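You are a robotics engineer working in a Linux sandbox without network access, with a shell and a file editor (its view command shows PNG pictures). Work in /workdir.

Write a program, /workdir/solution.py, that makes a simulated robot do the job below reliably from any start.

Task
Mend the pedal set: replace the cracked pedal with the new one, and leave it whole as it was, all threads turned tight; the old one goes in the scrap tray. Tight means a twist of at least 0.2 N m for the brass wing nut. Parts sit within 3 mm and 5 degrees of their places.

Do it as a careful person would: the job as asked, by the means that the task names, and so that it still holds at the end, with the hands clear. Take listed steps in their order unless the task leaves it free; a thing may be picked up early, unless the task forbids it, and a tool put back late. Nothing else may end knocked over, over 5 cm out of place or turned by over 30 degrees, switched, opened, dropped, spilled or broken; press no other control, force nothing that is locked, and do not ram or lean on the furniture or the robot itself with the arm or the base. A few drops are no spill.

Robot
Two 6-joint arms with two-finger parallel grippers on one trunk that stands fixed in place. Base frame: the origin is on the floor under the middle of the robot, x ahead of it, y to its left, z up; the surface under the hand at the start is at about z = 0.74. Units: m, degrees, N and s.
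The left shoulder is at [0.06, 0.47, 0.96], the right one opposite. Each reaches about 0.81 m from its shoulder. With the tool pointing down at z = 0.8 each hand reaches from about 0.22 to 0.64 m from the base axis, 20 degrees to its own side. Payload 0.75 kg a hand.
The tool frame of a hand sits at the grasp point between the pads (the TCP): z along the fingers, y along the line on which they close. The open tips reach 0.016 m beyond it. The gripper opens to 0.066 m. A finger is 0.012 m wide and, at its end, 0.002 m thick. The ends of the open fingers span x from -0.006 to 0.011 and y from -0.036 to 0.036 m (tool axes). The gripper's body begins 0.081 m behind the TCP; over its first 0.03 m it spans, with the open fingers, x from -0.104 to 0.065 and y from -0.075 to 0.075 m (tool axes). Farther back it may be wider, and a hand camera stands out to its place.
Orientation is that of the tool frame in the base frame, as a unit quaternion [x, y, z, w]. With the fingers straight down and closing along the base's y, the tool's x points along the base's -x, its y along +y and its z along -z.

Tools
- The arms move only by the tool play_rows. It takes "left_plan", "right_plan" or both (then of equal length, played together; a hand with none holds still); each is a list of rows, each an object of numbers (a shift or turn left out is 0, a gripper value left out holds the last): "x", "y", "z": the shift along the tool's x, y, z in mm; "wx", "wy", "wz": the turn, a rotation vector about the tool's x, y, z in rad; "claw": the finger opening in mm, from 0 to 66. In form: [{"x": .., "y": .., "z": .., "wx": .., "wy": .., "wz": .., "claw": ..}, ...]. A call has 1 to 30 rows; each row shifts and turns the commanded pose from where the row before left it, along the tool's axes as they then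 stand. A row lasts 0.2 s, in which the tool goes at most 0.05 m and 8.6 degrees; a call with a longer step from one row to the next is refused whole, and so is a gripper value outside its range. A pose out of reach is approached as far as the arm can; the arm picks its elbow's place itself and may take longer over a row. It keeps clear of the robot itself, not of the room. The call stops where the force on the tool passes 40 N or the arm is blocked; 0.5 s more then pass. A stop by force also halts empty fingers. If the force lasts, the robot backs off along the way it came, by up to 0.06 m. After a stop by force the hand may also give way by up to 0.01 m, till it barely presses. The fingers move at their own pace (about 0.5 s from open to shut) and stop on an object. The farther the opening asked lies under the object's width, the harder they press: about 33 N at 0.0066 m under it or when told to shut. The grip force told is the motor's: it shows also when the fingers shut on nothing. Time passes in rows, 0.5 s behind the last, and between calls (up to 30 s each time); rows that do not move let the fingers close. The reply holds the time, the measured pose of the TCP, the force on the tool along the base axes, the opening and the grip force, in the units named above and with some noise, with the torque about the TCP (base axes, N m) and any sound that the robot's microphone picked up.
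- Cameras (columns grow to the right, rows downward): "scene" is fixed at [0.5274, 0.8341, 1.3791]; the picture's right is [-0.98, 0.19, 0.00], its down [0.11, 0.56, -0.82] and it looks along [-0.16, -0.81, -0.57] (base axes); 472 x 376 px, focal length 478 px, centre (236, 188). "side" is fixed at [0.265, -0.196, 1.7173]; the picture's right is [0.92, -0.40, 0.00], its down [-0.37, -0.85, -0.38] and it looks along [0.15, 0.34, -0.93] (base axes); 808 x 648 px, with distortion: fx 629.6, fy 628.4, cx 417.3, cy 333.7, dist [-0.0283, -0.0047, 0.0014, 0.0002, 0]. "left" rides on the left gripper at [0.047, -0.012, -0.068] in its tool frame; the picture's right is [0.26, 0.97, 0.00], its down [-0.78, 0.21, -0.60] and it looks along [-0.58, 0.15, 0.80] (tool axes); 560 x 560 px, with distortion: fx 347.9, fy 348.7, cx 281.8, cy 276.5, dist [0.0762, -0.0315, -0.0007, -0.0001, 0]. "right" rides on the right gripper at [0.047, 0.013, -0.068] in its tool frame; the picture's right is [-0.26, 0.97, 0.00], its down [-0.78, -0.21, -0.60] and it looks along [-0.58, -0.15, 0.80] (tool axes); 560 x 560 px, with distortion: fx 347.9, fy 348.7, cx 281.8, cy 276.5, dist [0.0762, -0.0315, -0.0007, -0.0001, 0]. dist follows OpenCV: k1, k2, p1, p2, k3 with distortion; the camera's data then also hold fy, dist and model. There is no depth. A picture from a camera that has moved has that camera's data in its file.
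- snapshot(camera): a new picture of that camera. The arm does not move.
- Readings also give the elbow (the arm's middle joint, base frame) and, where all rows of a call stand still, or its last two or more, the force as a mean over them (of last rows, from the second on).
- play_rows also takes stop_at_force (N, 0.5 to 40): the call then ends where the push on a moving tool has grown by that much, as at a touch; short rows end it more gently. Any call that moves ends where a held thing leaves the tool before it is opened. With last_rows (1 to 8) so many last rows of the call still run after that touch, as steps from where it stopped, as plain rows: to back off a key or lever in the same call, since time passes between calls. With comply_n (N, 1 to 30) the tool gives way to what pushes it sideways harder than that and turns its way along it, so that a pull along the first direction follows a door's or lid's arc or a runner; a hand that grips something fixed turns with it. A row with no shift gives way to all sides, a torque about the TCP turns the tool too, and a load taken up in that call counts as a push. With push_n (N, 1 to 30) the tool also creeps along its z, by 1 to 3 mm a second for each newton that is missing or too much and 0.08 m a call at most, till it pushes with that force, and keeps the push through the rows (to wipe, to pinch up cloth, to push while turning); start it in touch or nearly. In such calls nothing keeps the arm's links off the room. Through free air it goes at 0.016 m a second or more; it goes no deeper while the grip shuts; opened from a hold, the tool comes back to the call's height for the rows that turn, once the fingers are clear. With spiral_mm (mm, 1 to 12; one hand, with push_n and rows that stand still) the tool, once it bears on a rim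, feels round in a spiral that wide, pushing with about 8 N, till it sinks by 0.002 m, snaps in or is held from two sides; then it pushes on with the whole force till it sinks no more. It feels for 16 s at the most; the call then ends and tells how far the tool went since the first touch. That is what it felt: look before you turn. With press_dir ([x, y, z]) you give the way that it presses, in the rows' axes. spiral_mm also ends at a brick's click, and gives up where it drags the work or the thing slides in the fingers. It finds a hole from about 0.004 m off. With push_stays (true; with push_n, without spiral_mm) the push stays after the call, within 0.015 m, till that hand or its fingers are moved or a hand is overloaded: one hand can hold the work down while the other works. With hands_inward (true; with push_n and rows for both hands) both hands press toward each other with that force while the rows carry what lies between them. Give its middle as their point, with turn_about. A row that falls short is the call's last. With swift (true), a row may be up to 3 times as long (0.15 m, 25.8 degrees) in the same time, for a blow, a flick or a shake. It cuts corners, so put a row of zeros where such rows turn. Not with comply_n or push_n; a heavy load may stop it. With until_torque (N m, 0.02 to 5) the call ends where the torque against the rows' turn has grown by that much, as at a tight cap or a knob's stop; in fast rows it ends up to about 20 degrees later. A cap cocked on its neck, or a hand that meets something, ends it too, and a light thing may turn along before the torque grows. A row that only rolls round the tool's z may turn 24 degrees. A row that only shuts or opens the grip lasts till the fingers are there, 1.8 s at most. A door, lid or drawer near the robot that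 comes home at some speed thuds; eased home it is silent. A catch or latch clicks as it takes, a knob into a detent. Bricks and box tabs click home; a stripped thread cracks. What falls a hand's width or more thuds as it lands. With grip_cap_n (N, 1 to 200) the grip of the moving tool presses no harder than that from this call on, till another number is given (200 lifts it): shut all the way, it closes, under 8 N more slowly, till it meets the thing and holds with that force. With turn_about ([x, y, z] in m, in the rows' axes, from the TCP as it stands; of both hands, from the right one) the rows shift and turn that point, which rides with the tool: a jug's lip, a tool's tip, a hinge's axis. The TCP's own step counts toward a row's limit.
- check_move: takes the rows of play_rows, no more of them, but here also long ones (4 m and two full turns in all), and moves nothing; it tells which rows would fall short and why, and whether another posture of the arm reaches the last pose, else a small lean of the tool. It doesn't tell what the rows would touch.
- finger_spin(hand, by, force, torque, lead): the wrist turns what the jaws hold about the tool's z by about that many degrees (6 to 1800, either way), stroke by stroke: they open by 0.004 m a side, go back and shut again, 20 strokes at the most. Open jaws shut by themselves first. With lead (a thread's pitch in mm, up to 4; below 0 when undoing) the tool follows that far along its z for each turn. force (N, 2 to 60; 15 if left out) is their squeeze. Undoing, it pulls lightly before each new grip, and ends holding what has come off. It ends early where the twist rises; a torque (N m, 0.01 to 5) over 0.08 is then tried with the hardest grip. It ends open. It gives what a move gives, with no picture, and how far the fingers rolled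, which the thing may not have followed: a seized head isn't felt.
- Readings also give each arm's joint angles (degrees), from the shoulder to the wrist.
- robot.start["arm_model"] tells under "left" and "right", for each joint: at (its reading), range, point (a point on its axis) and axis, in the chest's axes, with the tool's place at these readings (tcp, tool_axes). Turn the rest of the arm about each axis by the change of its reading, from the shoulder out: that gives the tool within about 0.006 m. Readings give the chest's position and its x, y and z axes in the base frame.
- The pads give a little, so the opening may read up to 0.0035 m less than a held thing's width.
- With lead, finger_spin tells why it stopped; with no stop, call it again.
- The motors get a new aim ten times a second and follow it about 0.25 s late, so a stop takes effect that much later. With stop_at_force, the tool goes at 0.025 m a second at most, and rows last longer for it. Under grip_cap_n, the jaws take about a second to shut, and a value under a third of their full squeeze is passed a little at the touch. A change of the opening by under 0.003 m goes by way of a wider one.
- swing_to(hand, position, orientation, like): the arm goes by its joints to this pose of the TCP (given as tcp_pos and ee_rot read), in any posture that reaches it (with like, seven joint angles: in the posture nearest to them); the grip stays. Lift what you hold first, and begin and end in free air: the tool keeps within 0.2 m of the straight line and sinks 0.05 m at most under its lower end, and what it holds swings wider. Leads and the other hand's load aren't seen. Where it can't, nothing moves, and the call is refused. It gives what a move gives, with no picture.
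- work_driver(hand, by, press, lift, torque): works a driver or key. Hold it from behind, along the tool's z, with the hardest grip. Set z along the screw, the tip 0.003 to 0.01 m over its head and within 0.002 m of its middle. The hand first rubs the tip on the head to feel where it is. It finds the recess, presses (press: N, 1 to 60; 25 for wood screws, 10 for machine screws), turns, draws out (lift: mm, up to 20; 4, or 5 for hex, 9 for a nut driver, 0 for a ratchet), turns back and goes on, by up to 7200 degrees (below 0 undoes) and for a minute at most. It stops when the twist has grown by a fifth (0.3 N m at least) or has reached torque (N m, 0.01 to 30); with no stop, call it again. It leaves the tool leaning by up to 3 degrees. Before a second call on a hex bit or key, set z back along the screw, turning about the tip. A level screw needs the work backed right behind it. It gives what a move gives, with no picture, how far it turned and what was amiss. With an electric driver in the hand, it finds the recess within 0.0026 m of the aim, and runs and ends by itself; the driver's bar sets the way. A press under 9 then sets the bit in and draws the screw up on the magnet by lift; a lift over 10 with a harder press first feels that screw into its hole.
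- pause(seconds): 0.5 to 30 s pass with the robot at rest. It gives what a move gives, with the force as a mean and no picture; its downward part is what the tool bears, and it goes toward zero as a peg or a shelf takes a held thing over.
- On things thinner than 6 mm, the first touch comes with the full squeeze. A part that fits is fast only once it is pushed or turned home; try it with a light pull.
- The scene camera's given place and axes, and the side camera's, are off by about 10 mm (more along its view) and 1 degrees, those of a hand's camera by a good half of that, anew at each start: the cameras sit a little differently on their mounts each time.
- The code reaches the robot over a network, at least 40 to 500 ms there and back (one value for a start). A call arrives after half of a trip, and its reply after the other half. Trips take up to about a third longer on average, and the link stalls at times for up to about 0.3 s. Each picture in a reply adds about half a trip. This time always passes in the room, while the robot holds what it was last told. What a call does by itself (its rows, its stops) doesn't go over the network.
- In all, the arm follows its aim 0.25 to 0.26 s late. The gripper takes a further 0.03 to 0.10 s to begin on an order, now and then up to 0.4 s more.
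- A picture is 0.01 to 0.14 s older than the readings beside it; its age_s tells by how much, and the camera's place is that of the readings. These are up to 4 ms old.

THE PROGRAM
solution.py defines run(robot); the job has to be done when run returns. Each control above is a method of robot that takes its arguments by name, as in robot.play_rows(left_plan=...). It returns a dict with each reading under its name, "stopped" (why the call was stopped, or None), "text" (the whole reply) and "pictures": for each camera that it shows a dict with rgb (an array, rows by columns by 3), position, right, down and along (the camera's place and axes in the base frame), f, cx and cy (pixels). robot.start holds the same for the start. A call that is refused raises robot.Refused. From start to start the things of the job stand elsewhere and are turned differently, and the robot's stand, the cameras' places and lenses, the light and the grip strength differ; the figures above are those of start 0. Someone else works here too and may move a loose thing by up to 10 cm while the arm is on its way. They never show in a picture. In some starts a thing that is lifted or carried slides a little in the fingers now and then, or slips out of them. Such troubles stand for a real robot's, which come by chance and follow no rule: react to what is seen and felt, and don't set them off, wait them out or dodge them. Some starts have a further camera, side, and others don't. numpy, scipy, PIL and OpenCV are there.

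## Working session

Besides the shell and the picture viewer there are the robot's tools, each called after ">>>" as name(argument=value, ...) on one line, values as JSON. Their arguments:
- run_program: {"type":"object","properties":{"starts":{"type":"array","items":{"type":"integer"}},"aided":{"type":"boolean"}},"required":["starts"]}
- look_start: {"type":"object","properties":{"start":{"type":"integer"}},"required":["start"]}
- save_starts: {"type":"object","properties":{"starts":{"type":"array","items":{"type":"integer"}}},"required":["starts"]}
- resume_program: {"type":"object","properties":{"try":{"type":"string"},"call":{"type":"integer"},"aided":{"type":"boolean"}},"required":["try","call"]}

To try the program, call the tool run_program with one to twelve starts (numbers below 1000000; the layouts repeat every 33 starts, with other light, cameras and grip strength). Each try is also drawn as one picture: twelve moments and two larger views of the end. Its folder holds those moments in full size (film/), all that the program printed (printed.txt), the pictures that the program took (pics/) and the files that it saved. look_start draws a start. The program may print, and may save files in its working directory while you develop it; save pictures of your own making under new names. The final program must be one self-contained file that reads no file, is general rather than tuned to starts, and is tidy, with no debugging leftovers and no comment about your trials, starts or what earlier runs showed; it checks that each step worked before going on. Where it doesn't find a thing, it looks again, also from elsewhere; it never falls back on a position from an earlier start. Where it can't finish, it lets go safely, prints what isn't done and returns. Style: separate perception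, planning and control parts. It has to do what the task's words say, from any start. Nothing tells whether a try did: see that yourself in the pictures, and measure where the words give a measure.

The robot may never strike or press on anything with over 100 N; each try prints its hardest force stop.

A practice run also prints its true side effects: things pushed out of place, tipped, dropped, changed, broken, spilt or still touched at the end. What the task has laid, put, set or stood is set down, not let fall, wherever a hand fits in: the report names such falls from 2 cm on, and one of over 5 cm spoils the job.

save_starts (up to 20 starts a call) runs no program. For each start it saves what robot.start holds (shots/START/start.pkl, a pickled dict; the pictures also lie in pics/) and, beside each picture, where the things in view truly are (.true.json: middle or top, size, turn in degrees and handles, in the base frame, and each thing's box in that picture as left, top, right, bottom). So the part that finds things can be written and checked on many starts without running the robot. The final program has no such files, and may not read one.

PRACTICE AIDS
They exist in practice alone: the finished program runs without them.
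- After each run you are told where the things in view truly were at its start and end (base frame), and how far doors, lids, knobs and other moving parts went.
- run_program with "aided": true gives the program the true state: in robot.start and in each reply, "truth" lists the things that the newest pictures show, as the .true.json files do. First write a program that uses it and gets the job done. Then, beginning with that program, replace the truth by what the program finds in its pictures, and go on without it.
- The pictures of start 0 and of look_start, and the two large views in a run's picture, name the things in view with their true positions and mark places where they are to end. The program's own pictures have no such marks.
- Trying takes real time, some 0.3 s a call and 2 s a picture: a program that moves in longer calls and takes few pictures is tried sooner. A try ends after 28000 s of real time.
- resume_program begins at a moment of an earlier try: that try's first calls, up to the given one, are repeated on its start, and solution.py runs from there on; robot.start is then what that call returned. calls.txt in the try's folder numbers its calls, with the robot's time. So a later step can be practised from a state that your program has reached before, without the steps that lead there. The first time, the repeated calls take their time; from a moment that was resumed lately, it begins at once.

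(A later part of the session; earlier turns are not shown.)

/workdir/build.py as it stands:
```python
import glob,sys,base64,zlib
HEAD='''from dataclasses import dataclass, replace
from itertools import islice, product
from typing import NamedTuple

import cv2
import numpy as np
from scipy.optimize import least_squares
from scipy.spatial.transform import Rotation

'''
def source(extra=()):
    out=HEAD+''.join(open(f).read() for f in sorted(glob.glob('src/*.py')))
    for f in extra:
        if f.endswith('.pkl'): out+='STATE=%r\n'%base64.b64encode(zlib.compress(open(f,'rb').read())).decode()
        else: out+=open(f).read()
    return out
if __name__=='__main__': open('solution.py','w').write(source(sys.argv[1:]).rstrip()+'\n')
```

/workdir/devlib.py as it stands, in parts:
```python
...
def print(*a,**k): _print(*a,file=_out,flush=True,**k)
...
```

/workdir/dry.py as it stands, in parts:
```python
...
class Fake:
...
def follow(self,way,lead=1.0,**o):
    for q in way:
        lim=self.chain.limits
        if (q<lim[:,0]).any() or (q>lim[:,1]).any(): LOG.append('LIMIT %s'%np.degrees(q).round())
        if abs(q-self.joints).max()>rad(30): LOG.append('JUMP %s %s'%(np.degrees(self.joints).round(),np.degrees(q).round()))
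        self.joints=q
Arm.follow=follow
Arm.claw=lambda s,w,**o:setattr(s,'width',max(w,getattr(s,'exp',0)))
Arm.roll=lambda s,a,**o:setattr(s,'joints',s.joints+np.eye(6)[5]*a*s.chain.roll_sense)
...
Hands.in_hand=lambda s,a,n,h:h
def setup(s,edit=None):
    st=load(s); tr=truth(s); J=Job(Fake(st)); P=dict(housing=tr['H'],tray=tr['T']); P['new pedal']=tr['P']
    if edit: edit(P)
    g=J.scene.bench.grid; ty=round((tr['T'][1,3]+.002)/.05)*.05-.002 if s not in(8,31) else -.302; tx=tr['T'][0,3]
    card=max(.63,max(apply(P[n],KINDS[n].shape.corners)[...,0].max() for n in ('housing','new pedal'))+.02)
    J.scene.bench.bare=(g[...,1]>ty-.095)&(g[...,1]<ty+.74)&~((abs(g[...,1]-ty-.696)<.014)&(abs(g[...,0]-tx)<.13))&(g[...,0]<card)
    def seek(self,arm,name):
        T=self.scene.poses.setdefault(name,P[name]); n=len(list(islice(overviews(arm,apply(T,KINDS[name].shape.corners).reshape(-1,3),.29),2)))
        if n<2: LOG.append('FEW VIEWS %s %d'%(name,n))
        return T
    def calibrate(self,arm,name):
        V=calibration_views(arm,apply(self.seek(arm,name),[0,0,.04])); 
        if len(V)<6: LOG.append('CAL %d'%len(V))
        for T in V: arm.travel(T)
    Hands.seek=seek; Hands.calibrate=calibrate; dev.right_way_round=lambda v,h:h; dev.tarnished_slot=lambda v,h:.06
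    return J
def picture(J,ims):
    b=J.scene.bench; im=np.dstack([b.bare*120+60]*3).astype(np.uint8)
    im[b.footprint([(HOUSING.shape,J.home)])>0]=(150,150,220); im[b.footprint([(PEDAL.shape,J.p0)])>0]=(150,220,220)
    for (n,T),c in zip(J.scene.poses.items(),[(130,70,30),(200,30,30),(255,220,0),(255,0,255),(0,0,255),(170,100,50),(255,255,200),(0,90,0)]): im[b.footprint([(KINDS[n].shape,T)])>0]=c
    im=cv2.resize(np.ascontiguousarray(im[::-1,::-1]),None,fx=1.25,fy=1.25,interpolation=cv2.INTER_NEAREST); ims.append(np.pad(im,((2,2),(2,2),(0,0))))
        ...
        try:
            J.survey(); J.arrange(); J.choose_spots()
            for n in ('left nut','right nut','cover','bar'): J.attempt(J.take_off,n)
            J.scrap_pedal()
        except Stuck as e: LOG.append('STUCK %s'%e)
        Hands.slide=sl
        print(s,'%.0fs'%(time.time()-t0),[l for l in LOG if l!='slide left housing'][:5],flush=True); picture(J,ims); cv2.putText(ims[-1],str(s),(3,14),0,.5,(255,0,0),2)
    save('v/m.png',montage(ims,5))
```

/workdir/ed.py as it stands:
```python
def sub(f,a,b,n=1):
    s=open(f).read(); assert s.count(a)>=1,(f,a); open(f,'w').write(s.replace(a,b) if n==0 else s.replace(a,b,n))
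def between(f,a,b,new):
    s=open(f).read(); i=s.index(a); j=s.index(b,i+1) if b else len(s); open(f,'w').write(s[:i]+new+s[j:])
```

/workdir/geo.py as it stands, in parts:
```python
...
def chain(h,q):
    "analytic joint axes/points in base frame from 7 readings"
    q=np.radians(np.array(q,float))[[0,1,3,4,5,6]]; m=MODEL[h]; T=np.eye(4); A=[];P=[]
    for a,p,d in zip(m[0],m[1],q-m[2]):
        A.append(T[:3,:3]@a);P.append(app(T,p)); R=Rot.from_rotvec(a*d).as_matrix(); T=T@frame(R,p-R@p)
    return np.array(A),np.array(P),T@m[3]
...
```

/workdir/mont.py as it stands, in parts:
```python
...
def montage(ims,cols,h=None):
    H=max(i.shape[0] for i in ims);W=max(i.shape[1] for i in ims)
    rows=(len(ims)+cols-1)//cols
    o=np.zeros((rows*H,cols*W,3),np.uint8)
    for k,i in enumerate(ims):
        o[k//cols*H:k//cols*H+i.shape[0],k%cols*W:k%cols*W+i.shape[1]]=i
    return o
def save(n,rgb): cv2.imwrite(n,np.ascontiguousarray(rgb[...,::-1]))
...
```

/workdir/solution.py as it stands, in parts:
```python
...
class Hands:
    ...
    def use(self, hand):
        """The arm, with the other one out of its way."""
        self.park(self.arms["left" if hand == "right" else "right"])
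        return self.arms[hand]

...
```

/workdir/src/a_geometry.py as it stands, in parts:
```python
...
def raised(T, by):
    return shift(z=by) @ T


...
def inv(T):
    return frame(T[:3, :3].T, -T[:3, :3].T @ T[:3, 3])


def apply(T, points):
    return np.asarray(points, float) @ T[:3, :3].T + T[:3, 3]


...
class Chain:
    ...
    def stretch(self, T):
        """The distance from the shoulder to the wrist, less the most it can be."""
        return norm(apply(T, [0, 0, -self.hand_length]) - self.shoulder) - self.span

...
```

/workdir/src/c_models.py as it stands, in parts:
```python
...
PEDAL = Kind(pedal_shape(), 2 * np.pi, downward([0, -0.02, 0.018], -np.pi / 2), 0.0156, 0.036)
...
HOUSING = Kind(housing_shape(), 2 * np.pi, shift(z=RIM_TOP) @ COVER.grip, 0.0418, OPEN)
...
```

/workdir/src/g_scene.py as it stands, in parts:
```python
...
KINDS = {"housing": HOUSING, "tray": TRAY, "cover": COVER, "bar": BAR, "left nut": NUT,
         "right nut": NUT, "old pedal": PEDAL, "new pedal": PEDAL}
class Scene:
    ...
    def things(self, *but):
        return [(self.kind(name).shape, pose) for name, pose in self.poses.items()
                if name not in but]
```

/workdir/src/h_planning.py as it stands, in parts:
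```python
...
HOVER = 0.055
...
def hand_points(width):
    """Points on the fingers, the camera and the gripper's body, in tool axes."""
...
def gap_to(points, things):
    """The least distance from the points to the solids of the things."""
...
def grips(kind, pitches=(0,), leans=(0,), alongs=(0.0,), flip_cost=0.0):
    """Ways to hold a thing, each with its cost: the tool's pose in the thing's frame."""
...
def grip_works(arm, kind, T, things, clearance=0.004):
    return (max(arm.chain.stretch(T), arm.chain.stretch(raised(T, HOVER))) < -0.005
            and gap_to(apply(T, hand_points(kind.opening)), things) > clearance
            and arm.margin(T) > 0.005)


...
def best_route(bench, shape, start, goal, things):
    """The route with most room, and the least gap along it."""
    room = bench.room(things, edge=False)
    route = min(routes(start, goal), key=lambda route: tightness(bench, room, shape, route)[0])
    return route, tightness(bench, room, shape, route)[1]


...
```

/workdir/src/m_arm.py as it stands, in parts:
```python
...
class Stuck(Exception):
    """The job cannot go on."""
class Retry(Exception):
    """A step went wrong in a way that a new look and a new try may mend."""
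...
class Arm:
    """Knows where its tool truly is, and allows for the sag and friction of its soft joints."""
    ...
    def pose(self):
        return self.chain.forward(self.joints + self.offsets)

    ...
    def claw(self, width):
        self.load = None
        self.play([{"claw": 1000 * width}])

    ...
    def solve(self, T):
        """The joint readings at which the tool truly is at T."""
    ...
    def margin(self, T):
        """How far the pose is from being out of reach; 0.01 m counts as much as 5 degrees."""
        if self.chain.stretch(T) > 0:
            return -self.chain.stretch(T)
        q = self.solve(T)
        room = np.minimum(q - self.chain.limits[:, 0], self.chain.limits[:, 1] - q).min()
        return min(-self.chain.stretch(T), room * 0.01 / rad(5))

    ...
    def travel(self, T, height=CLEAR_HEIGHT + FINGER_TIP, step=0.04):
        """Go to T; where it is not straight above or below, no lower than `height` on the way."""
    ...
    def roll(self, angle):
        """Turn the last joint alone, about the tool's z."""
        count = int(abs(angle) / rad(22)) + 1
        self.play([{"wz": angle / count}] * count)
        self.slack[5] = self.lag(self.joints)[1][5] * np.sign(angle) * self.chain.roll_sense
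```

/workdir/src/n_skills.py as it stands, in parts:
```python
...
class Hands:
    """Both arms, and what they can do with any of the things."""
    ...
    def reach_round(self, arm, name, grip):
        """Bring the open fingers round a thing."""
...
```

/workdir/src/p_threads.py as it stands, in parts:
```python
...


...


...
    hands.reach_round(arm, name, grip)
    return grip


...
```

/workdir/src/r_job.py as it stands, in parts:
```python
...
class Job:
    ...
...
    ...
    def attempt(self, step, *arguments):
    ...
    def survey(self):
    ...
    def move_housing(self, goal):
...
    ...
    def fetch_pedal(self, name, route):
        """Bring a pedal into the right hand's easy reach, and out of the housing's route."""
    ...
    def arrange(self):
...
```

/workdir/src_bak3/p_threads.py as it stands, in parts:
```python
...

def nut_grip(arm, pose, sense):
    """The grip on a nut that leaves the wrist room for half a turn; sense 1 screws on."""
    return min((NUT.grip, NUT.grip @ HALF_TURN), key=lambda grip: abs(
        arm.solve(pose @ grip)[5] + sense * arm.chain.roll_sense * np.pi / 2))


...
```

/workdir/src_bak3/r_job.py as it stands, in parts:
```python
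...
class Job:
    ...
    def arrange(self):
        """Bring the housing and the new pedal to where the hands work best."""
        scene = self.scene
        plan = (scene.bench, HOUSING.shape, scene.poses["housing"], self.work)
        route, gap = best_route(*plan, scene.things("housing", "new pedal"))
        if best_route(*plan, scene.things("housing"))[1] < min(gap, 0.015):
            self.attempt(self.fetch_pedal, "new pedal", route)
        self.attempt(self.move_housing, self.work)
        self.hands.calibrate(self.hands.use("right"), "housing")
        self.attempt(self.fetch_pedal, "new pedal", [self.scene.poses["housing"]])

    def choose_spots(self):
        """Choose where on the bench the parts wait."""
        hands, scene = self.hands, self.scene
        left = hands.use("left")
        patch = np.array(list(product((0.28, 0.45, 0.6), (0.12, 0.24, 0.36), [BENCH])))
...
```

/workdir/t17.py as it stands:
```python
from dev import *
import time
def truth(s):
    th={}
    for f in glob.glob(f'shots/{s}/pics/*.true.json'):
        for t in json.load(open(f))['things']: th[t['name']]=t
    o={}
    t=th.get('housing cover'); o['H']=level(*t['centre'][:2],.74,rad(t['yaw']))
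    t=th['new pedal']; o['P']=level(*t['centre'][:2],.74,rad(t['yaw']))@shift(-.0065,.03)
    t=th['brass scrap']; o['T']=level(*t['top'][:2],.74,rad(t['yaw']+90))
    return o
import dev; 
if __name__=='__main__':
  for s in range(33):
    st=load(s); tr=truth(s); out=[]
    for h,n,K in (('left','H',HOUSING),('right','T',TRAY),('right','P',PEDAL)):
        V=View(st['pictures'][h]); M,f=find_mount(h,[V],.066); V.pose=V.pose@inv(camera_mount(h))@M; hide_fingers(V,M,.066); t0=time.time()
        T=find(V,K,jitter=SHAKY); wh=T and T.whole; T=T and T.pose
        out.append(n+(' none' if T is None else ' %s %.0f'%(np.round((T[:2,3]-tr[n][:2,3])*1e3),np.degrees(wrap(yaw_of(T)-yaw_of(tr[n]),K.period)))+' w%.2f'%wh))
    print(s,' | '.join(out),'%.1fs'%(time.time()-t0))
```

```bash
        """Look from close by whether a thing is where it was, and note its exact place."""
        name = "housing" if name in self.scene.seated else name
        kind, guess, view = self.scene.kind(name), self.scene.poses[name], self.look(arm)
        if name in ("housing", "tray"):
            pose, fit = track([view], kind.shape, guess, (20, 12, 8, 5, 3, 2))
            if DEBUG: print('  track share %.2f n %d' % (fit.share, fit.count), fit.x * 1e3, fit.spread * 1e3)
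            pose = pose if fit.share > 0.6 and fit.count > 30 else None
        else:
            seen = find(view, kind, guess, 0.02, rad(12))
            pose = seen.pose if seen else None
            if DEBUG and seen: print('  recheck', name, untwist(inv(guess) @ pose)[[0, 1, 5]] * 1e3)
        if pose is None:
            hover = arm.pose
            pose = self.seek(arm, name)
            if norm(untwist(inv(guess) @ pose) * [1, 1, 1, 0.1, 0.1, 0.1]) > 0.006:
                return False
            arm.travel(hover)
        self.scene.poses[name] = pose
        return True

    def reach_round(self, arm, name, grip):
        """Bring the open fingers round a thing."""
        arm.travel(raised(self.scene.pose(name) @ grip, HOVER))
        arm.claw(KINDS[name].opening)
        if not self.still_there(arm, name):
            raise Retry(f"the {name} was not where it had been")
        T = self.scene.pose(name) @ grip
        arm.go(raised(T, 0.022), within=0.0012)
        arm.strain[:] = 0
        arm.go(T, step=0.006)
        if not arm.stopped and arm.miss(T) < 0.008:
            arm.go(T, within=0.001, step=0.006)
        if DEBUG: print('  reach', name, untwist(inv(T) @ arm.pose) * 1e3)
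        if arm.stopped or arm.miss(T) > 0.004:
            arm.relax()
            arm.go(raised(T, HOVER), step=0.02)
            raise Retry(f"the fingers do not get round the {name}")

    def pinch(self, arm, name):
        """Shut the fingers, and make sure that the thing is between them."""
        arm.claw(0)
        arm.strain[:] = 0
        if DEBUG > 1: print('  width', arm.width)
        if abs(arm.width - KINDS[name].width) > 0.003:
            self.let_go(arm, name)
            raise Retry(f"the fingers did not get the {name}")

    def grasp(self, arm, name, grip):
        self.reach_round(arm, name, grip)
        self.pinch(arm, name)
        held, wanted = inv(arm.pose) @ self.scene.pose(name), inv(grip)
        arm.load = name
        arm.held = shift(held[0, 3] - wanted[0, 3], 0, held[2, 3] - wanted[2, 3]) @ wanted

    def let_go(self, arm, name):
        arm.claw(KINDS[name].opening)
        arm.go(raised(arm.pose, HOVER), step=0.02)

    def lift(self, arm):
        """Lift what is held straight up, until it is above all else."""
        self.scene.forget(arm.load)
        arm.go(raised(arm.pose, CARRY_HEIGHT - arm.load_pose[2, 3]), step=0.01)
        self.look(arm)

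    def carry(self, arm, pose):
        """Bring the held thing to a pose, high enough on the way."""
        T = pose @ inv(arm.held)
        arm.travel(T, CARRY_HEIGHT + T[2, 3] - pose[2, 3], 0.025)

    def lay(self, arm, pose):
        name = arm.load
        self.carry(arm, raised(pose, 0.03))
        self.look(arm)
        arm.bring(raised(pose, 0.008), within=0.0015, step=0.01)
        arm.bring(raised(pose, -0.0005), step=0.003)
        if arm.load_pose[2, 3] - pose[2, 3] > 0.002:
            arm.bring(raised(pose, -0.0005), step=0.003)
        if DEBUG: print('  lay', name, untwist(inv(pose) @ arm.load_pose) * 1e3, arm.force)
        self.scene.poses[name] = pose
        self.let_go(arm, name)

    def slide(self, arm, name, grip, route):
        """Slide a thing over the bench along a route that begins where it lies."""
        self.grasp(arm, name, grip)
        off = inv(route[0]) @ self.scene.poses[name]
        way = [pose @ blend(off, np.eye(4), k / len(route)) @ inv(arm.held)
               for k, pose in enumerate(route[1:], 2)]
        for k in range(0, len(way), 3):
            arm.go_by(way[k:k + 3], step=0.012)
            if DEBUG > 1: print('   slide', untwist(inv(way[k:k + 3][-1]) @ arm.pose) * 1e3, arm.force, np.degrees(arm.strain))
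        for _ in range(3):
            if arm.miss(way[-1]) > 0.0015:
                arm.go(way[-1], within=0.0015, step=0.006)
        if DEBUG: print('  slid', name, untwist(inv(way[-1]) @ arm.pose) * 1e3, arm.force, arm.width)
        arm.relax()
        self.scene.poses[name] = level(*arm.load_pose[:2, 3], BENCH, yaw_of(arm.load_pose))
        self.let_go(arm, name)


EOF
cat > src/o_fitting.py <<'EOF'
# ======================================================================================
# Control: fitting parts into the housing
# ======================================================================================

# For each kind of part: the narrow places on its way down, each as the height over the bench at
# which it may catch and that at which it is through; and the points of its underside that may.
OVER_STUD = ((STUD_TOP, STUD_TOP - 0.003),)
GATES = {PEDAL: (((RIM_TOP, 0.053), (0.0435, 0.037)), [[0, -0.06, 0], [0, 0.06, 0]]),
         BAR: (OVER_STUD, [[-STUD_X, 0, 0], [STUD_X, 0, 0]]),
         COVER: (OVER_STUD, [[-STUD_X, PIVOT_Y, 0], [STUD_X, PIVOT_Y, 0]]),
         NUT: (OVER_STUD, [[0, 0, 0]])}
SEARCH = np.vstack([np.zeros((2, 2)), circle(0.0012, 6)[[0, 3, 1, 4, 2, 5]]])


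def at_height(pose, height):
    return raised(pose, BENCH + height - pose[2, 3])


def load_height(arm):
    return arm.load_pose[2, 3] - BENCH


def aim(hands, arm):
    """With the part over its place, see anew how it is held and where the housing is."""
    scene, view = hands.scene, hands.look(arm)
    if arm.load != "cover":
        pose, fit = track([view], scene.kind("housing").shape, scene.poses["housing"], (8, 5, 3, 2))
        if DEBUG: print('  aim track share %.2f n %d' % (fit.share, fit.count), fit.x * 1e3, fit.spread * 1e3)
        if fit.share > 0.6 and fit.count > 30:
            scene.poses["housing"] = pose


def peck(arm, goal, catch, through):
    """Lower the part at the goal, and where it catches rub it lightly round; True if it went."""
    arm.bring(at_height(goal, catch + 0.003), within=0.0007, step=0.004)
    if DEBUG: print('   above', untwist(inv(at_height(goal, catch)) @ arm.load_pose) * 1e3)
    arm.strain[:] = 0
    arm.bring(at_height(goal, through - 0.002), step=0.002)
    for radius in (0.0015, 0.0025):
        if DEBUG: print('     at', untwist(inv(at_height(goal, catch)) @ arm.load_pose) * 1e3, arm.force)
        if load_height(arm) < through:
            return True
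        T = at_height(goal, load_height(arm) - 0.001) @ inv(arm.held)
        arm.go_by([shift(*step) @ T for step in [*circle(radius, 8), (0, 0)]])
    if DEBUG: print('     at', untwist(inv(at_height(goal, catch)) @ arm.load_pose) * 1e3, arm.force)
    if load_height(arm) < through:
        return True
    arm.relax()
    return False


def lower_home(arm, height):
    """Lower a part that is in its guides to that height, or as far as it goes easily."""
    for _ in range(8):
        left, before = load_height(arm) - height, arm.pose
        if left < 0.001:
            break
        step = min(left + 0.0015, 0.01)
        arm.go(raised(before, -step), step=0.003)
        if DEBUG: print('   down %.1f' % (1e3 * (load_height(arm) - height)), arm.force)
        if before[2, 3] - arm.pose[2, 3] < max(0.0005, step - 0.005):
            break


def insert(hands, arm, offset):
    """Bring the held part to a pose `offset` from its place; True if it got there."""
    scene, name = hands.scene, arm.load
    gates, points = GATES[KINDS[name]]
    over = gates[0][0] + 0.016
    hands.carry(arm, at_height(scene.place(name) @ offset, over))
    for _ in range(3):
        aim(hands, arm)
        seat = scene.place(name) @ offset
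        if all(any(peck(arm, shift(*aside) @ seat, *gate) for aside in SEARCH) for gate in gates):
            lower_home(arm, seat[2, 3] - BENCH)
            hands.look(arm)
            off = apply(arm.load_pose, points) - apply(seat, points)
            if DEBUG: print('   home', off.ravel() * 1e3)
            if abs(off).max() < 0.004:
                scene.seated.add(name)
                scene.askew[name] = offset
                return True
        arm.go(raised(arm.pose, over - load_height(arm)), step=0.005)
    return False


EOF
cat > src/p_threads.py <<'EOF'
# ======================================================================================
# Control: the wing nuts
# ======================================================================================

ON, OFF = 1, -1
PITCH, THREAD = 0.001, 0.007        # THREAD: how far over its seat a nut comes free
PAST_WINGS = 0.046                  # the opening at which the fingers can pass the wings
TIGHT = 0.42                        # N m beyond the wrist's own friction


def nut_grips(sense):
    """The two grips on the hub's flats that suit turning it on or off."""
    return [level(0, 0, 0, turn - sense * FLATS) @ NUT.grip for turn in (0, np.pi)]


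def room_to_roll(arm, T, sense):
    """How far the wrist is, at T, from where a half turn of a nut best begins."""
    return abs(arm.solve(T)[5] + sense * arm.chain.roll_sense * np.pi / 2)


def reach_nut(hands, arm, name, sense):
    pose = hands.scene.pose(name)
    grip = min(nut_grips(sense), key=lambda grip: room_to_roll(arm, pose @ grip, sense))
    hands.reach_round(arm, name, grip)
    return grip


def reach_back(hands, arm, name, grip, before, sense):
    """After a half turn from `before`: note where the nut is now, open and go back for the next."""
    scene = hands.scene
    askew = inv(scene.place(name)) @ scene.pose(name)
    askew[:2, 3] = apply(inv(scene.place(name)), (before + arm.pose)[:3, 3] / 2)[:2]
    askew[2, 3] = np.clip(askew[2, 3] - sense * PITCH / 2, 0, THREAD)
    scene.askew[name] = askew
    if DEBUG > 1: print('   stroke', arm.width, apply(inv(scene.pose(name) @ grip), [before[:3, 3], arm.pose[:3, 3]]).ravel() * 1e3)
    arm.claw(PAST_WINGS)
    arm.roll(-sense * np.pi)
    if arm.miss(scene.pose(name) @ grip) > 0.0015:
        arm.go(scene.pose(name) @ grip, within=0.001)


def comes_away(arm):
    """Pull lightly; True if the nut follows."""
    low = arm.pose
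    for _ in range(2):
        arm.go(raised(low, 0.008), step=0.004)
        if DEBUG: print('  pull', (arm.pose - low)[:3, 3] * 1e3, arm.force)
        if arm.pose[2, 3] - low[2, 3] > 0.005:
            return True
    arm.relax()
    arm.go(low, step=0.004)
    return False


def unscrew(hands, arm, name):
    """Turn a nut off its stud by half turns, and keep hold of it."""
    grip, spare = reach_nut(hands, arm, name, OFF), 0
    for _ in range(30):
        hands.pinch(arm, name)
        before = arm.pose
        arm.roll(OFF * np.pi)
        spare += (hands.scene.pose(name) - hands.scene.place(name))[2, 3] > THREAD - PITCH / 4
        if spare % 3 == 2 and comes_away(arm):
            arm.load, arm.held = name, inv(grip)
            return
        reach_back(hands, arm, name, grip, before, OFF)
    hands.let_go(arm, name)
    raise Stuck(f"the {name} does not come off")


def tighten(arm, first, idle):
    """Turn on in small steps; True once the twist is enough, else end half a turn from `first`."""
    twists = []
    for _ in range(120):
        arm.play([{"wz": rad(2)}, {}, {}, {}])
        twists.append(arm.torque[2] - idle)
        turned = abs(arm.joints[5] - first)
        if len(twists) >= 4 and np.mean(twists[-4:]) > TIGHT:
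            if DEBUG: print('  tight', '%.2f' % idle, np.array(twists), '%.0f' % np.degrees(turned), arm.width)
            return True
        if turned > rad(235):
            break
    if DEBUG: print('  not tight', '%.2f' % idle, np.array(twists))
    arm.roll(np.pi - turned)
    return False


def screw_on(hands, arm, name):
    """Turn a nut that sits on its stud down by half turns, until it is tight."""
    grip = inv(arm.held) if arm.load else reach_nut(hands, arm, name, ON)
    idle = [0.15]
    for stroke in range(24):
        hands.pinch(arm, name)
        before, first = arm.pose, arm.joints[5]
        arm.play([{"wz": np.pi / 30}] * 30, until_torque=0.15)
        if not arm.stopped:
            idle.append(arm.torque[2])
        elif tighten(arm, first, np.median(idle)):
            if DEBUG: print('  strokes', stroke, apply(inv(hands.scene.place(name)), arm.pose[:3, 3]) * 1e3)
            hands.let_go(arm, name)
            return
        reach_back(hands, arm, name, grip, before, ON)
    hands.let_go(arm, name)
    raise Stuck(f"the {name} does not take")


EOF
cat > src/r_job.py <<'EOF'
# ======================================================================================
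# The job
# ======================================================================================

SQUARE_YAWS = rad([0, 90, 180, -90])
HAND_FOR = {"cover": "left", "bar": "left", "left nut": "left", "right nut": "right",
            "old pedal": "right", "new pedal": "right"}


class Job:
    def __init__(self, robot):
        self.hands = Hands(robot)
        self.scene = self.hands.scene
        self.home = self.work = None
        self.spots = {}

    def steps(self):
        """What is to be done, in order: each step in words, as a method and its arguments."""
        return [("find the things", self.survey),
                ("draw the pedal set and the new pedal within reach", self.arrange),
                ("find room for the parts", self.choose_spots),
                *((f"take off the {name}", self.take_off, name)
                  for name in ("left nut", "right nut", "cover", "bar")),
                ("put the cracked pedal in the scrap tray", self.scrap_pedal),
                *((f"put in the {name}", self.put_in, name) for name in ("new pedal", "bar", "cover")),
                *((f"screw on the {name}", self.fasten, name) for name in ("left nut", "right nut")),
                ("slide the pedal set back to where it stood", self.restore)]

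    def attempt(self, step, *arguments):
        for _ in range(6):
            try:
                return step(*arguments)
            except Dropped as trouble:
                raise Stuck(str(trouble))
            except Retry as trouble:
                reason = str(trouble)
                print(f"again: {reason}")
        raise Stuck(reason)

    def survey(self):
        hands, scene = self.hands, self.scene
        hands.calibrate(hands.use("right"), "tray")
        hands.seek(hands.use("right"), "new pedal")
        views = hands.calibrate(hands.use("left"), "housing")
        scene.poses["housing"] = right_way_round(views, scene.poses["housing"])
        scene.slot = tarnished_slot(views, scene.poses["housing"])
        self.attempt(hands.agree, "new pedal", {"housing": "left", "tray": "right"})
        self.home, self.work = scene.poses["housing"], work_pose(scene.poses["tray"])

    def move_housing(self, goal):
        """Slide the closed housing by the cover's handle; gives how far it ends from the goal."""
        hands, scene = self.hands, self.scene
        start = scene.poses["housing"]
        route, gap = best_route(scene.bench, HOUSING.shape, start, goal, scene.things("housing"))
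        stations = [(pose, []) for pose in (start, route[len(route) // 2], goal)]
        for hand, arm in hands.arms.items():
            _, grip = choose_grip(arm, HOUSING, grips(HOUSING, (0, -10, 10, -20, 20), (0, -8, 8)),
                                  stations)
            if grip is not None:
                if DEBUG: print(' route gap', gap, len(route))
                hands.slide(hands.use(hand), "housing", grip, route)
                ends = [[-STUD_X, 0, 0], [STUD_X, 0, 0]]
                off = apply(hands.seek(arm, "housing"), ends) - apply(goal, ends)
                if DEBUG: print(' housing off', off.ravel() * 1e3)
                return np.linalg.norm(off, axis=1).max()
        raise Stuck("the housing is out of reach")

    def pedal_grip(self, pose, others, clearance):
        """The grip by which the right hand can bring a pedal from the bench into its slot."""
        return choose_grip(self.hands.arms["right"], PEDAL, grips(PEDAL, flip_cost=3),
                           [(pose, others), (self.work @ self.scene.seat("new pedal"), [])],
                           clearance)[1]

    def plan_lift(self, name, later):
        """Grip and place for lifting a pedal to where it is easy to take `later`, or None."""
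        arm, scene = self.hands.arms["right"], self.scene
        pose, others = scene.poses[name], scene.things(name)
        choices = [choice for choice in grips(PEDAL, range(-30, 31, 10))
                   if grip_works(arm, PEDAL, pose @ choice[1], others)]
        goals = places(scene.bench, arm, PEDAL, later, pose, rad([-90, 90, -80, 100, -100, 80]))
        for goal in islice(goals, 200 if choices else 0):
            _, grip = choose_grip(arm, PEDAL, choices, [(pose, others), (goal, others)])
            if grip is not None and self.pedal_grip(goal, later, 0.011) is not None:
                return grip, goal
        return None

    def fetch_pedal(self, name, route):
        """Bring a pedal into the right hand's easy reach, and out of the housing's route."""
        hands, scene = self.hands, self.scene
        swept = [(scene.kind("housing").shape, pose) for pose in route]
        for _ in range(6):
            pose, later = scene.poses[name], scene.things(name) + swept
            room = scene.bench.distance_from(swept)[scene.bench.footprint([(PEDAL.shape, pose)]) > 0]
            if room.min(initial=1) > 0.007 and self.pedal_grip(pose, later, 0.004) is not None:
                return
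            if plan := self.plan_lift(name, later):
                arm, (grip, goal) = hands.use("right"), plan
                if DEBUG: print(' stage to', goal[:2, 3], np.degrees(yaw_of(goal)), untwist(inv(PEDAL.grip) @ grip))
                hands.grasp(arm, name, grip)
                hands.lift(arm)
                hands.lay(arm, goal)
            elif plan := plan_slide(scene.bench, hands.arms, pose, scene.things(name)):
                hand, grip, way = plan
                if DEBUG: print(' draw', hand, untwist(inv(PEDAL.grip) @ grip), way[-1][:2, 3], np.degrees(yaw_of(way[-1])))
                hands.slide(hands.use(hand), name, grip, way)
            else:
                break
            hands.seek(hands.use("right"), name)
        raise Stuck(f"the {name} cannot be brought within reach")

    def arrange(self):
        """Bring the new pedal and the housing to where the hands work best."""
        hands, scene = self.hands, self.scene
        route, _ = best_route(scene.bench, HOUSING.shape, scene.poses["housing"], self.work,
                              scene.things("housing", "new pedal"))
        self.fetch_pedal("new pedal", route)
        if self.move_housing(self.work) > 0.015:
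            raise Retry("the housing has not got to its place")
        hands.calibrate(hands.use("right"), "housing")

    def choose_spots(self):
        """Choose where on the bench the parts wait."""
        hands, scene = self.hands, self.scene
        left = hands.use("left")
        patch = np.array(list(product((0.28, 0.45, 0.6), (0.12, 0.24, 0.36), [BENCH])))
        for T in islice(overviews(left, patch, 0.3), 2):
            hands.look(left, T)
        hands.seek(left, "housing")
        things, hands_at_work = scene.things(), []
        pedal = scene.poses["new pedal"]
        if (grip := self.pedal_grip(pedal, scene.things("new pedal"), 0.001)) is not None:
            hands_at_work.append(apply(pedal @ grip, hand_points(PEDAL.opening)))
        for name in ("cover", "bar", "left nut", "right nut"):
            arm, kind, source = hands.arms[HAND_FOR[name]], KINDS[name], scene.pose(name)
            for spot in islice(places(scene.bench, arm, kind, things, source, SQUARE_YAWS), 400):
                uses = [[(0, grip) for grip in nut_grips(sense)] for sense in (OFF, ON)
                        ] if kind is NUT else [grips(kind)]
                found = [choose_grip(arm, kind, choices, [(source, []), (spot, things)], 0.011)[1]
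                         for choices in uses]
                if (all(grip is not None for grip in found) and all(
                        gap_to(points, [(kind.shape, spot)]) > 0.008 for points in hands_at_work)):
                    break
            else:
                raise Stuck(f"there is no room for the {name}")
            if DEBUG: print(' spot', name, spot[:2, 3], np.degrees(yaw_of(spot)))
            self.spots[name] = (spot, found[0])
            things = things + [(kind.shape, spot)]
            hands_at_work += [apply(spot @ grip, hand_points(kind.opening)) for grip in found]

    def set_aside(self, arm):
        """Lay the held part on its spot, the way round that suits the hand."""
        spot, grip = self.spots[arm.load]
        if yaw_of(inv(grip) @ inv(arm.held)) ** 2 > (np.pi / 2) ** 2 and KINDS[arm.load] is not COVER:
            spot = spot @ HALF_TURN
        self.hands.lay(arm, spot)

    def take_off(self, name):
        hands = self.hands
        arm = hands.use(HAND_FOR[name])
        if KINDS[name] is NUT:
            unscrew(hands, arm, name)
        else:
            hands.grasp(arm, name, self.spots[name][1])
        hands.lift(arm)
        self.set_aside(arm)

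    def scrap_pedal(self):
        hands, scene, name = self.hands, self.scene, "old pedal"
        arm = hands.use("right")
        tray = hands.seek(arm, "tray")
        hands.seek(arm, "housing")
        plans = []
        for yaw in (np.pi / 2, -np.pi / 2):
            inside = level(0, 0, TRAY_FLOOR, yaw) @ shift(-0.0065, 0.03)
            stations = [(scene.pose(name), []), (tray @ inside, scene.things("tray"))]
            plans.append((*choose_grip(arm, PEDAL, grips(PEDAL, (0, -10, 10, -20, 20), flip_cost=1),
                                       stations), inside))
        _, grip, inside = min(plans, key=lambda plan: plan[0])
        if grip is None:
            raise Stuck("the tray is out of reach")
        hands.grasp(arm, name, grip)
        hands.lift(arm)
        hands.carry(arm, at_height(tray @ inside, CARRY_HEIGHT - BENCH))
        hands.still_there(arm, "tray")
        hands.lay(arm, scene.poses["tray"] @ inside)

    def pick_up(self, name, choices):
        """Take a part from the bench by one of the grips that also fit at its place."""
        hands, scene = self.hands, self.scene
        arm, pose = hands.arms[HAND_FOR[name]], scene.poses[name]
        stations = [(pose, scene.things(name))]
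        if KINDS[name] is not NUT:
            stations.append((scene.place(name), []))
        _, grip = choose_grip(arm, KINDS[name], choices, stations, 0.001)
        if grip is None:
            raise Stuck(f"the {name} cannot be taken from where it lies")
        hands.grasp(arm, name, grip)
        hands.lift(arm)
        return pose

    def put_in(self, name):
        hands, scene, kind = self.hands, self.scene, KINDS[name]
        arm = hands.use(HAND_FOR[name])
        hands.seek(arm, "housing")
        hands.seek(arm, name)
        if kind is PEDAL:
            self.fetch_pedal(name, [scene.poses["housing"]])
        pose = self.pick_up(name, grips(kind, flip_cost=3 * (kind is PEDAL)))
        if not insert(hands, arm, np.eye(4)):
            hands.lay(arm, pose)
            raise Retry(f"the {name} does not go in")
        hands.let_go(arm, name)

    def fasten(self, name):
        hands, scene = self.hands, self.scene
        arm = hands.use(HAND_FOR[name])
        if name not in scene.seated:
            hands.seek(arm, "housing")
            hands.seek(arm, name)
            pose = self.pick_up(name, [(0, grip) for grip in nut_grips(ON)])
            offset = min((level(0, 0, THREAD, yaw) for yaw in rad(np.arange(0, 360, 15))), key=lambda T:
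                         room_to_roll(arm, scene.place(name) @ T @ inv(arm.held), ON))
            if not insert(hands, arm, offset):
                hands.lay(arm, pose)
                raise Retry(f"the {name} does not go on its stud")
        screw_on(hands, arm, name)

    def restore(self):
        hands = self.hands
        hands.seek(hands.use("left"), "housing")
        for _ in range(3):
            if (off := self.move_housing(self.home)) < 0.002:
                break
        if off > 0.015:
            raise Retry("the housing has not got back to its place")

    def clear_hands(self):
        for arm in self.hands.arms.values():
            self.hands.park(arm)


EOF
cat > e.py <<'EOF'
def run(robot):
    import time
    R=Spy(robot)
    try:
        J=restore(R) if 'STATE' in globals() else Job(R); J.k=getattr(J,'k',0)
        for words,step,*a in J.steps()[J.k:]:
            R.tag=step.__name__+''.join('_'+x.replace(' ','') for x in a)
            print('==',R.tag,'call',R.n,'t %.0f'%R.last['t'],'cpu %.0f'%time.process_time())
            J.attempt(step,*a); J.k+=1; checkpoint(R,J,str(J.k))
        J.clear_hands()
        _print('done',R.n,'t %.0f'%R.last['t'])
    except Exception as e:
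        import traceback; print(traceback.format_exc()[-900:]); _print('FAILED',R.tag,R.n,repr(e)[:150])
        for A in J.hands.arms.values(): A.load=None; A.look()
    finally: R.dump()
EOF
python3 - <<'EOF'
from ed import *
sub('src/r_job.py','''        hands.seek(hands.use("right"), "new pedal")
        views''','''        views''')
between('src/h_planning.py','def plan_slide(',None,'''def plan_slide(bench, arms, pose, things):
    """Hand, grip and route that slide a far pedal to where the right hand can lift it, or None."""
    def shortfall(T):
        return np.linalg.norm(apply(T, wrists) - right.shoulder, axis=1).min() - right.span

    right = arms["right"].chain
    wrists = [apply(raised(grip, HOVER), [0, 0, -right.hand_length])
              for _, grip in grips(PEDAL, (-20, 0, 20))]
    room, plans = bench.room(things, edge=False), []
    least = min(0.012, tightness(bench, room, PEDAL.shape, [pose])[1])
    steps = np.arange(-0.14, 0.141, 0.02)
    goals = [shift(x, y) @ pose @ level(0, 0, 0, rad(turn))
             for x, y, turn in product(steps, steps, (0, -20, 20, -40, 40))]
    goals = [(max(shortfall(T), -0.04) + 0.1 * norm(untwist(inv(pose) @ T) * [1, 1, 0, 0, 0, 0.2]), T)
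             for T in goals if shortfall(T) < shortfall(pose) - 0.015]
    goals = [(cost, next(routes(pose, T))) for cost, T in sorted(goals, key=lambda goal: goal[0])]
    goals = [goal for goal in goals if tightness(bench, room, PEDAL.shape, goal[1])[1] >= least]
    choices = sorted(grips(PEDAL, range(-40, 41, 10), (0, -12, 12), (-0.055, 0, 0.06, 0.08, 0.1)),
                     key=lambda choice: choice[0])
    for hand, arm in arms.items():
        usable = (choice for choice in choices if grip_works(arm, PEDAL, pose @ choice[1], things))
        for grip_cost, grip in islice(usable, 12):
            for cost, route in goals:
                if (all(grip_works(arm, PEDAL, T @ grip, things) for T in route[::-3])
                        and abs(arm.solve(route[-1] @ grip) - arm.solve(pose @ grip))[5] < 2):
                    plans.append((cost + 0.004 * grip_cost, hand, grip, route))
                    break
    return min(plans, key=lambda plan: plan[0])[1:] if plans else None


''')
EOF
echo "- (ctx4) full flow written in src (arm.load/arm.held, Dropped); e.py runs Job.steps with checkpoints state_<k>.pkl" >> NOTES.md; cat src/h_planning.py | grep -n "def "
```

```text
10:def hand_points(width):
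22:def gap_to(points, things):
33:def overhang(T):
39:def viewpoints(arm, target, distances, pitches, leans):
49:def overviews(arm, points, distance):
51:    def cost(T):
67:def calibration_views(arm, target, count=6):
69:    def knowledge(T):
88:def grips(kind, pitches=(0,), leans=(0,), alongs=(0.0,), flip_cost=0.0):
100:def grip_works(arm, kind, T, things, clearance=0.004):
106:def choose_grip(arm, kind, choices, stations, clearance=0.004):
119:def places(bench, arm, kind, things, source, yaws):
141:def routes(start, goal):
151:def tightness(bench, room, shape, route):
157:def best_route(bench, shape, start, goal, things):
164:def work_pose(tray):
170:def plan_slide(bench, arms, pose, things):
172:    def shortfall(T):
```

```bash
cd /workdir && python3 - <<'EOF'
from ed import *
between('src/p_threads.py','def reach_nut(','def reach_back','''def nut_grip(arm, pose, sense):
    return min(nut_grips(sense), key=lambda grip: room_to_roll(arm, pose @ grip, sense))


''')
sub('src/p_threads.py','''    grip, spare = reach_nut(hands, arm, name, OFF), 0
''','''    grip, spare = nut_grip(arm, hands.scene.pose(name), OFF), 0
    hands.reach_round(arm, name, grip)
''')
sub('src/p_threads.py','''    grip = inv(arm.held) if arm.load else reach_nut(hands, arm, name, ON)
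    idle = [0.15]
''','''    grip, idle = nut_grip(arm, hands.scene.pose(name), ON), [0.15]
    if not arm.load:
        hands.reach_round(arm, name, grip)
''')
sub('src/r_job.py','''        hands.calibrate(hands.use("right"), "tray")
        views''','''        views''')
sub('src/r_job.py','''        self.attempt(hands.agree''','''        hands.calibrate(hands.use("right"), "tray")
        self.attempt(hands.agree''')
between('dry.py','Arm.claw=','def setup','''def claw(s,w): s.load=None; s.width=max(w,getattr(s,'exp',0))
Arm.claw=claw
Arm.roll=lambda s,a,**o:s.follow([s.joints+np.eye(6)[5]*a*s.chain.roll_sense*k/8 for k in range(1,9)])
Arm.relax=lambda s:None
def play(s,rows,**o):
    s.n=getattr(s,'n',0)+1; s.stopped=None; s.torque=np.array([0,0,.1 if o else .9]); s.roll(sum(r.get('wz',0) for r in rows))
    if o and s.n>2: s.stopped='t'
Arm.play=play
def look(self,arm,T=None):
    if T is not None: arm.travel(T)
Hands.look=look
def still(self,arm,name): arm.exp=KINDS[name].width; return True
Hands.still_there=still
dev.aim=lambda h,a:None
Hands.agree=lambda s,n,b:s.seek(s.use('left'),n)
''')
between('dry.py',"            J.survey(); J.arrange()","        except Stuck","""            for k,(w,f,*a) in enumerate(J.steps()):
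                J.attempt(f,*a)
                if k==7: picture(J,ims)
                if k==STOP: break
""")
sub('dry.py',"flush=True); picture(J,ims); cv2","flush=True); len(ims)<S.index(s)+1 and picture(J,ims); cv2")
sub('dry.py',"LOG=[]\n","LOG=[]; import os; STOP=int(os.environ.get('STOP',99))\n")
sub('dry.py',"save('v/m.png',montage(ims,5))","save(os.environ.get('OUT','v/m.png'),montage(ims,5))")
EOF
(OUT=v/a.png python3 dry.py $(seq 0 16) > /tmp/a.txt 2>&1 & OUT=v/b.png python3 dry.py $(seq 17 32) > /tmp/b.txt 2>&1; wait); cat /tmp/a.txt /tmp/b.txt | cut -c1-220
```

```text
Traceback (most recent call last):
  File "/workdir/dry.py", line 57, in <module>
    J.attempt(f,*a)
    ~~~~~~~~~^^^^^^
  File "src", line 1804, in attempt
  File "src", line 1976, in put_in
  File "/workdir/dry.py", line 36, in seek
    T=self.scene.poses.setdefault(name,P[name]); n=len(list(islice(overviews(arm,apply(T,KINDS[name].shape.corners).reshape(-1,3),.29),2)))
                                       ~^^^^^^
KeyError: 'bar'
Traceback (most recent call last):
  File "/workdir/dry.py", line 57, in <module>
    J.attempt(f,*a)
    ~~~~~~~~~^^^^^^
  File "src", line 1804, in attempt
  File "src", line 1976, in put_in
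  File "/workdir/dry.py", line 36, in seek
    T=self.scene.poses.setdefault(name,P[name]); n=len(list(islice(overviews(arm,apply(T,KINDS[name].shape.corners).reshape(-1,3),.29),2)))
                                       ~^^^^^^
KeyError: 'bar'
```

```bash
cd /workdir && wc -l src/*.py | tail -1; sed -i 's/setdefault(name,P\[name\])/setdefault(name,P.get(name))/' dry.py; (OUT=v/a.png python3 dry.py $(seq 0 16) > /tmp/a.txt 2>&1 & OUT=v/b.png python3 dry.py $(seq 17 32) > /tmp/b.txt 2>&1; wait); cat /tmp/a.txt /tmp/b.txt | cut -c1-220
```

```text
 2003 total
0 19s ['slide left new pedal']
1 14s []
2 11s []
3 11s ['FEW VIEWS new pedal 0']
4 13s []
5 14s []
6 12s ['FEW VIEWS new pedal 1']
7 14s ['slide left new pedal']
8 13s ['slide right new pedal']
9 19s []
10 14s []
11 14s []
12 12s []
13 11s []
14 12s []
15 12s []
16 12s []
17 12s []
18 14s ['slide right new pedal']
19 12s []
20 12s []
21 14s []
22 14s ['slide right new pedal']
23 15s []
24 6s ['STUCK the new pedal cannot be brought within reach']
25 13s []
26 13s []
27 17s ['slide left new pedal']
28 14s []
29 19s []
30 16s ['FEW VIEWS new pedal 1']
31 13s []
32 16s []
```

```bash
cd /workdir && cat > t21.py <<'EOF'
from dry import *
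s=int(sys.argv[1]); J=setup(s); J.survey(); S=J.scene; pose=S.poses['new pedal']; things=S.things('new pedal')
for al in (-0.11,-0.085,-0.055, 0, 0.06, 0.08, 0.1):
  for h,arm in J.hands.arms.items():
    ch=list(grips(PEDAL, range(-50, 51, 10), (0, -12, 12,-20,20), (al,)))
    ok=[(c,g) for c,g in ch if grip_works(arm,PEDAL,pose@g,things)]
    best=min(ch,key=lambda c:-arm.margin(pose@c[1]))
    print(al,h,len(ok),'best margin %.3f'%arm.margin(pose@best[1]),np.degrees(arm.solve(pose@best[1])).round(), 'hover stretch %.3f'%arm.chain.stretch(raised(pose@best[1],HOVER)),'gap %.3f'%gap_to(apply(pose@best[1],hand_points(.036)),things))
EOF
python3 t21.py 24
```

```text
-0.11 left 0 best margin -0.053 [ 45.  88.   1.   7.  38. 153.] hover stretch 0.051 gap 0.000
-0.11 right 4 best margin 0.019 [19. 60. 59. 65. 48. 66.] hover stretch -0.054 gap 0.000
-0.085 left 0 best margin -0.032 [ 44.  88.   1.  10.  39. 151.] hover stretch 0.030 gap 0.000
-0.085 right 5 best margin 0.017 [21. 61. 57. 64. 46. 68.] hover stretch -0.050 gap 0.000
-0.055 left 0 best margin -0.008 [ 42.  71.  36.  20.  22. 138.] hover stretch 0.006 gap 0.000
-0.055 right 5 best margin 0.014 [24. 63. 54. 63. 44. 72.] hover stretch -0.044 gap 0.000
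0 left 0 best margin 0.011 [ 39.  65.  50.  42.  18. 114.] hover stretch -0.037 gap 0.000
0 right 1 best margin 0.006 [30. 67. 45. 59. 42. 81.] hover stretch -0.029 gap 0.009
0.06 left 0 best margin 0.030 [34. 55. 70. 78. 16. 74.] hover stretch -0.081 gap 0.000
0.06 right 0 best margin -0.005 [ 37.  90.   1.  27.  59. 117.] hover stretch 0.003 gap 0.000
0.08 left 0 best margin 0.035 [33. 53. 76. 87. 16. 64.] hover stretch -0.095 gap 0.000
0.08 right 0 best margin -0.004 [37. 70. 38. 50. 38. 95.] hover stretch 0.001 gap 0.000
0.1 left 0 best margin 0.039 [31. 51. 80. 94. 18. 55.] hover stretch -0.109 gap 0.000
0.1 right 0 best margin -0.012 [ 38.  83.  12.  39.  47. 110.] hover stretch 0.010 gap 0.000
```

View /workdir/v/b.png

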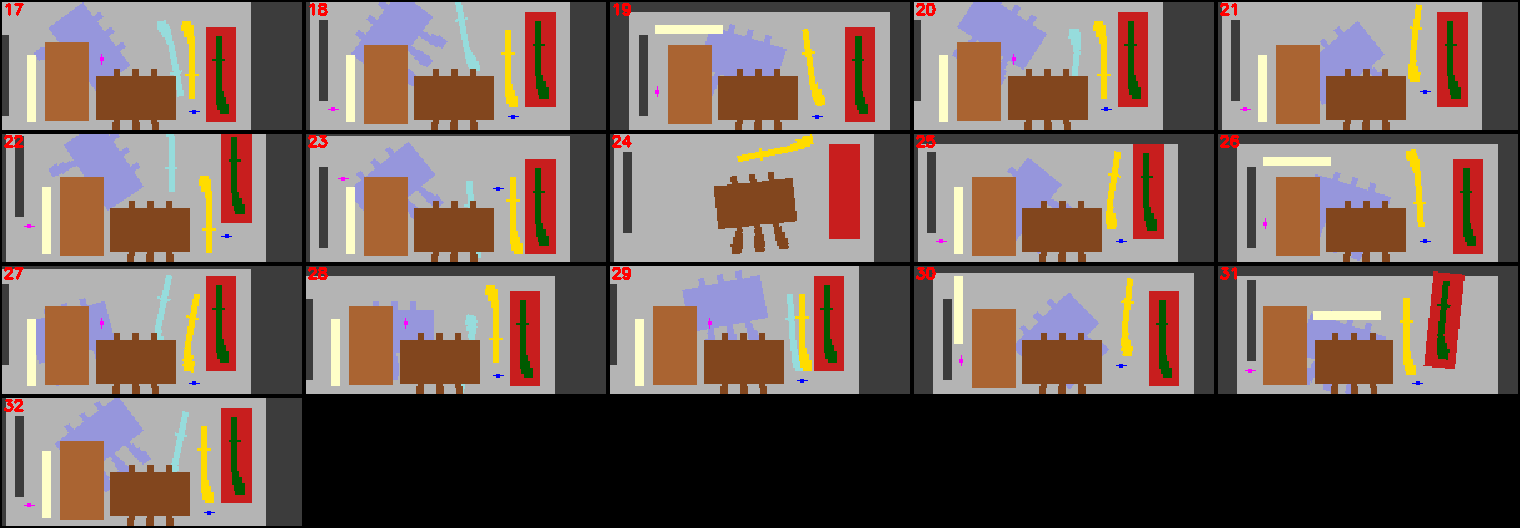

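```bash
cd /workdir && python3 - <<'EOF'
from ed import *
f='src/r_job.py'
sub(f,'''        """Bring a pedal into the right hand's easy reach, and out of the housing's route."""''','''        """Bring a pedal into the right hand's reach and out of the housing's route, if it can be."""''')
sub(f,'''0.004) is not None:
                return
''','''0.004) is not None:
                return True
''')
sub(f,'''        raise Stuck(f"the {name} cannot be brought within reach")
''','''        return False
''')
between(f,'        route, _ = best_route(scene.bench','    def choose_spots','''        plan = (scene.bench, HOUSING.shape, scene.poses["housing"], self.work)
        route, _ = best_route(*plan, scene.things("housing", "new pedal"))
        fetched = self.fetch_pedal("new pedal", route)
        if not fetched and best_route(*plan, scene.things("housing"))[1] == 0:
            raise Stuck("the new pedal is in the way and out of reach")
        if self.move_housing(self.work) > 0.015:
            raise Retry("the housing has not got to its place")
        hands.calibrate(hands.use("right"), "housing")
        if not self.fetch_pedal("new pedal", [scene.poses["housing"]]):
            raise Stuck("the new pedal is out of reach")

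''')
sub(f,'''        if kind is PEDAL:
            self.fetch_pedal(name, [scene.poses["housing"]])
''','''        if kind is PEDAL and not self.fetch_pedal(name, [scene.poses["housing"]]):
            raise Stuck(f"the {name} is out of reach")
''')
sub(f,'''        self.attempt(hands.agree, "new pedal", {"housing": "left", "tray": "right"})
''','''        hands.seek(hands.use("right"), "new pedal")
        shared = min(("new pedal", "housing"), key=lambda name: abs(scene.poses[name][1, 3]))
        self.attempt(hands.agree, shared, {"housing": "left", "tray": "right", "new pedal": "right"})
''')
EOF
STOP=99 python3 dry.py 24 3 6 30 | cut -c1-200; python3 build.py devlib.py e.py
```

```text
24 15s ['slide left new pedal']
3 9s []
6 10s []
30 11s []
```

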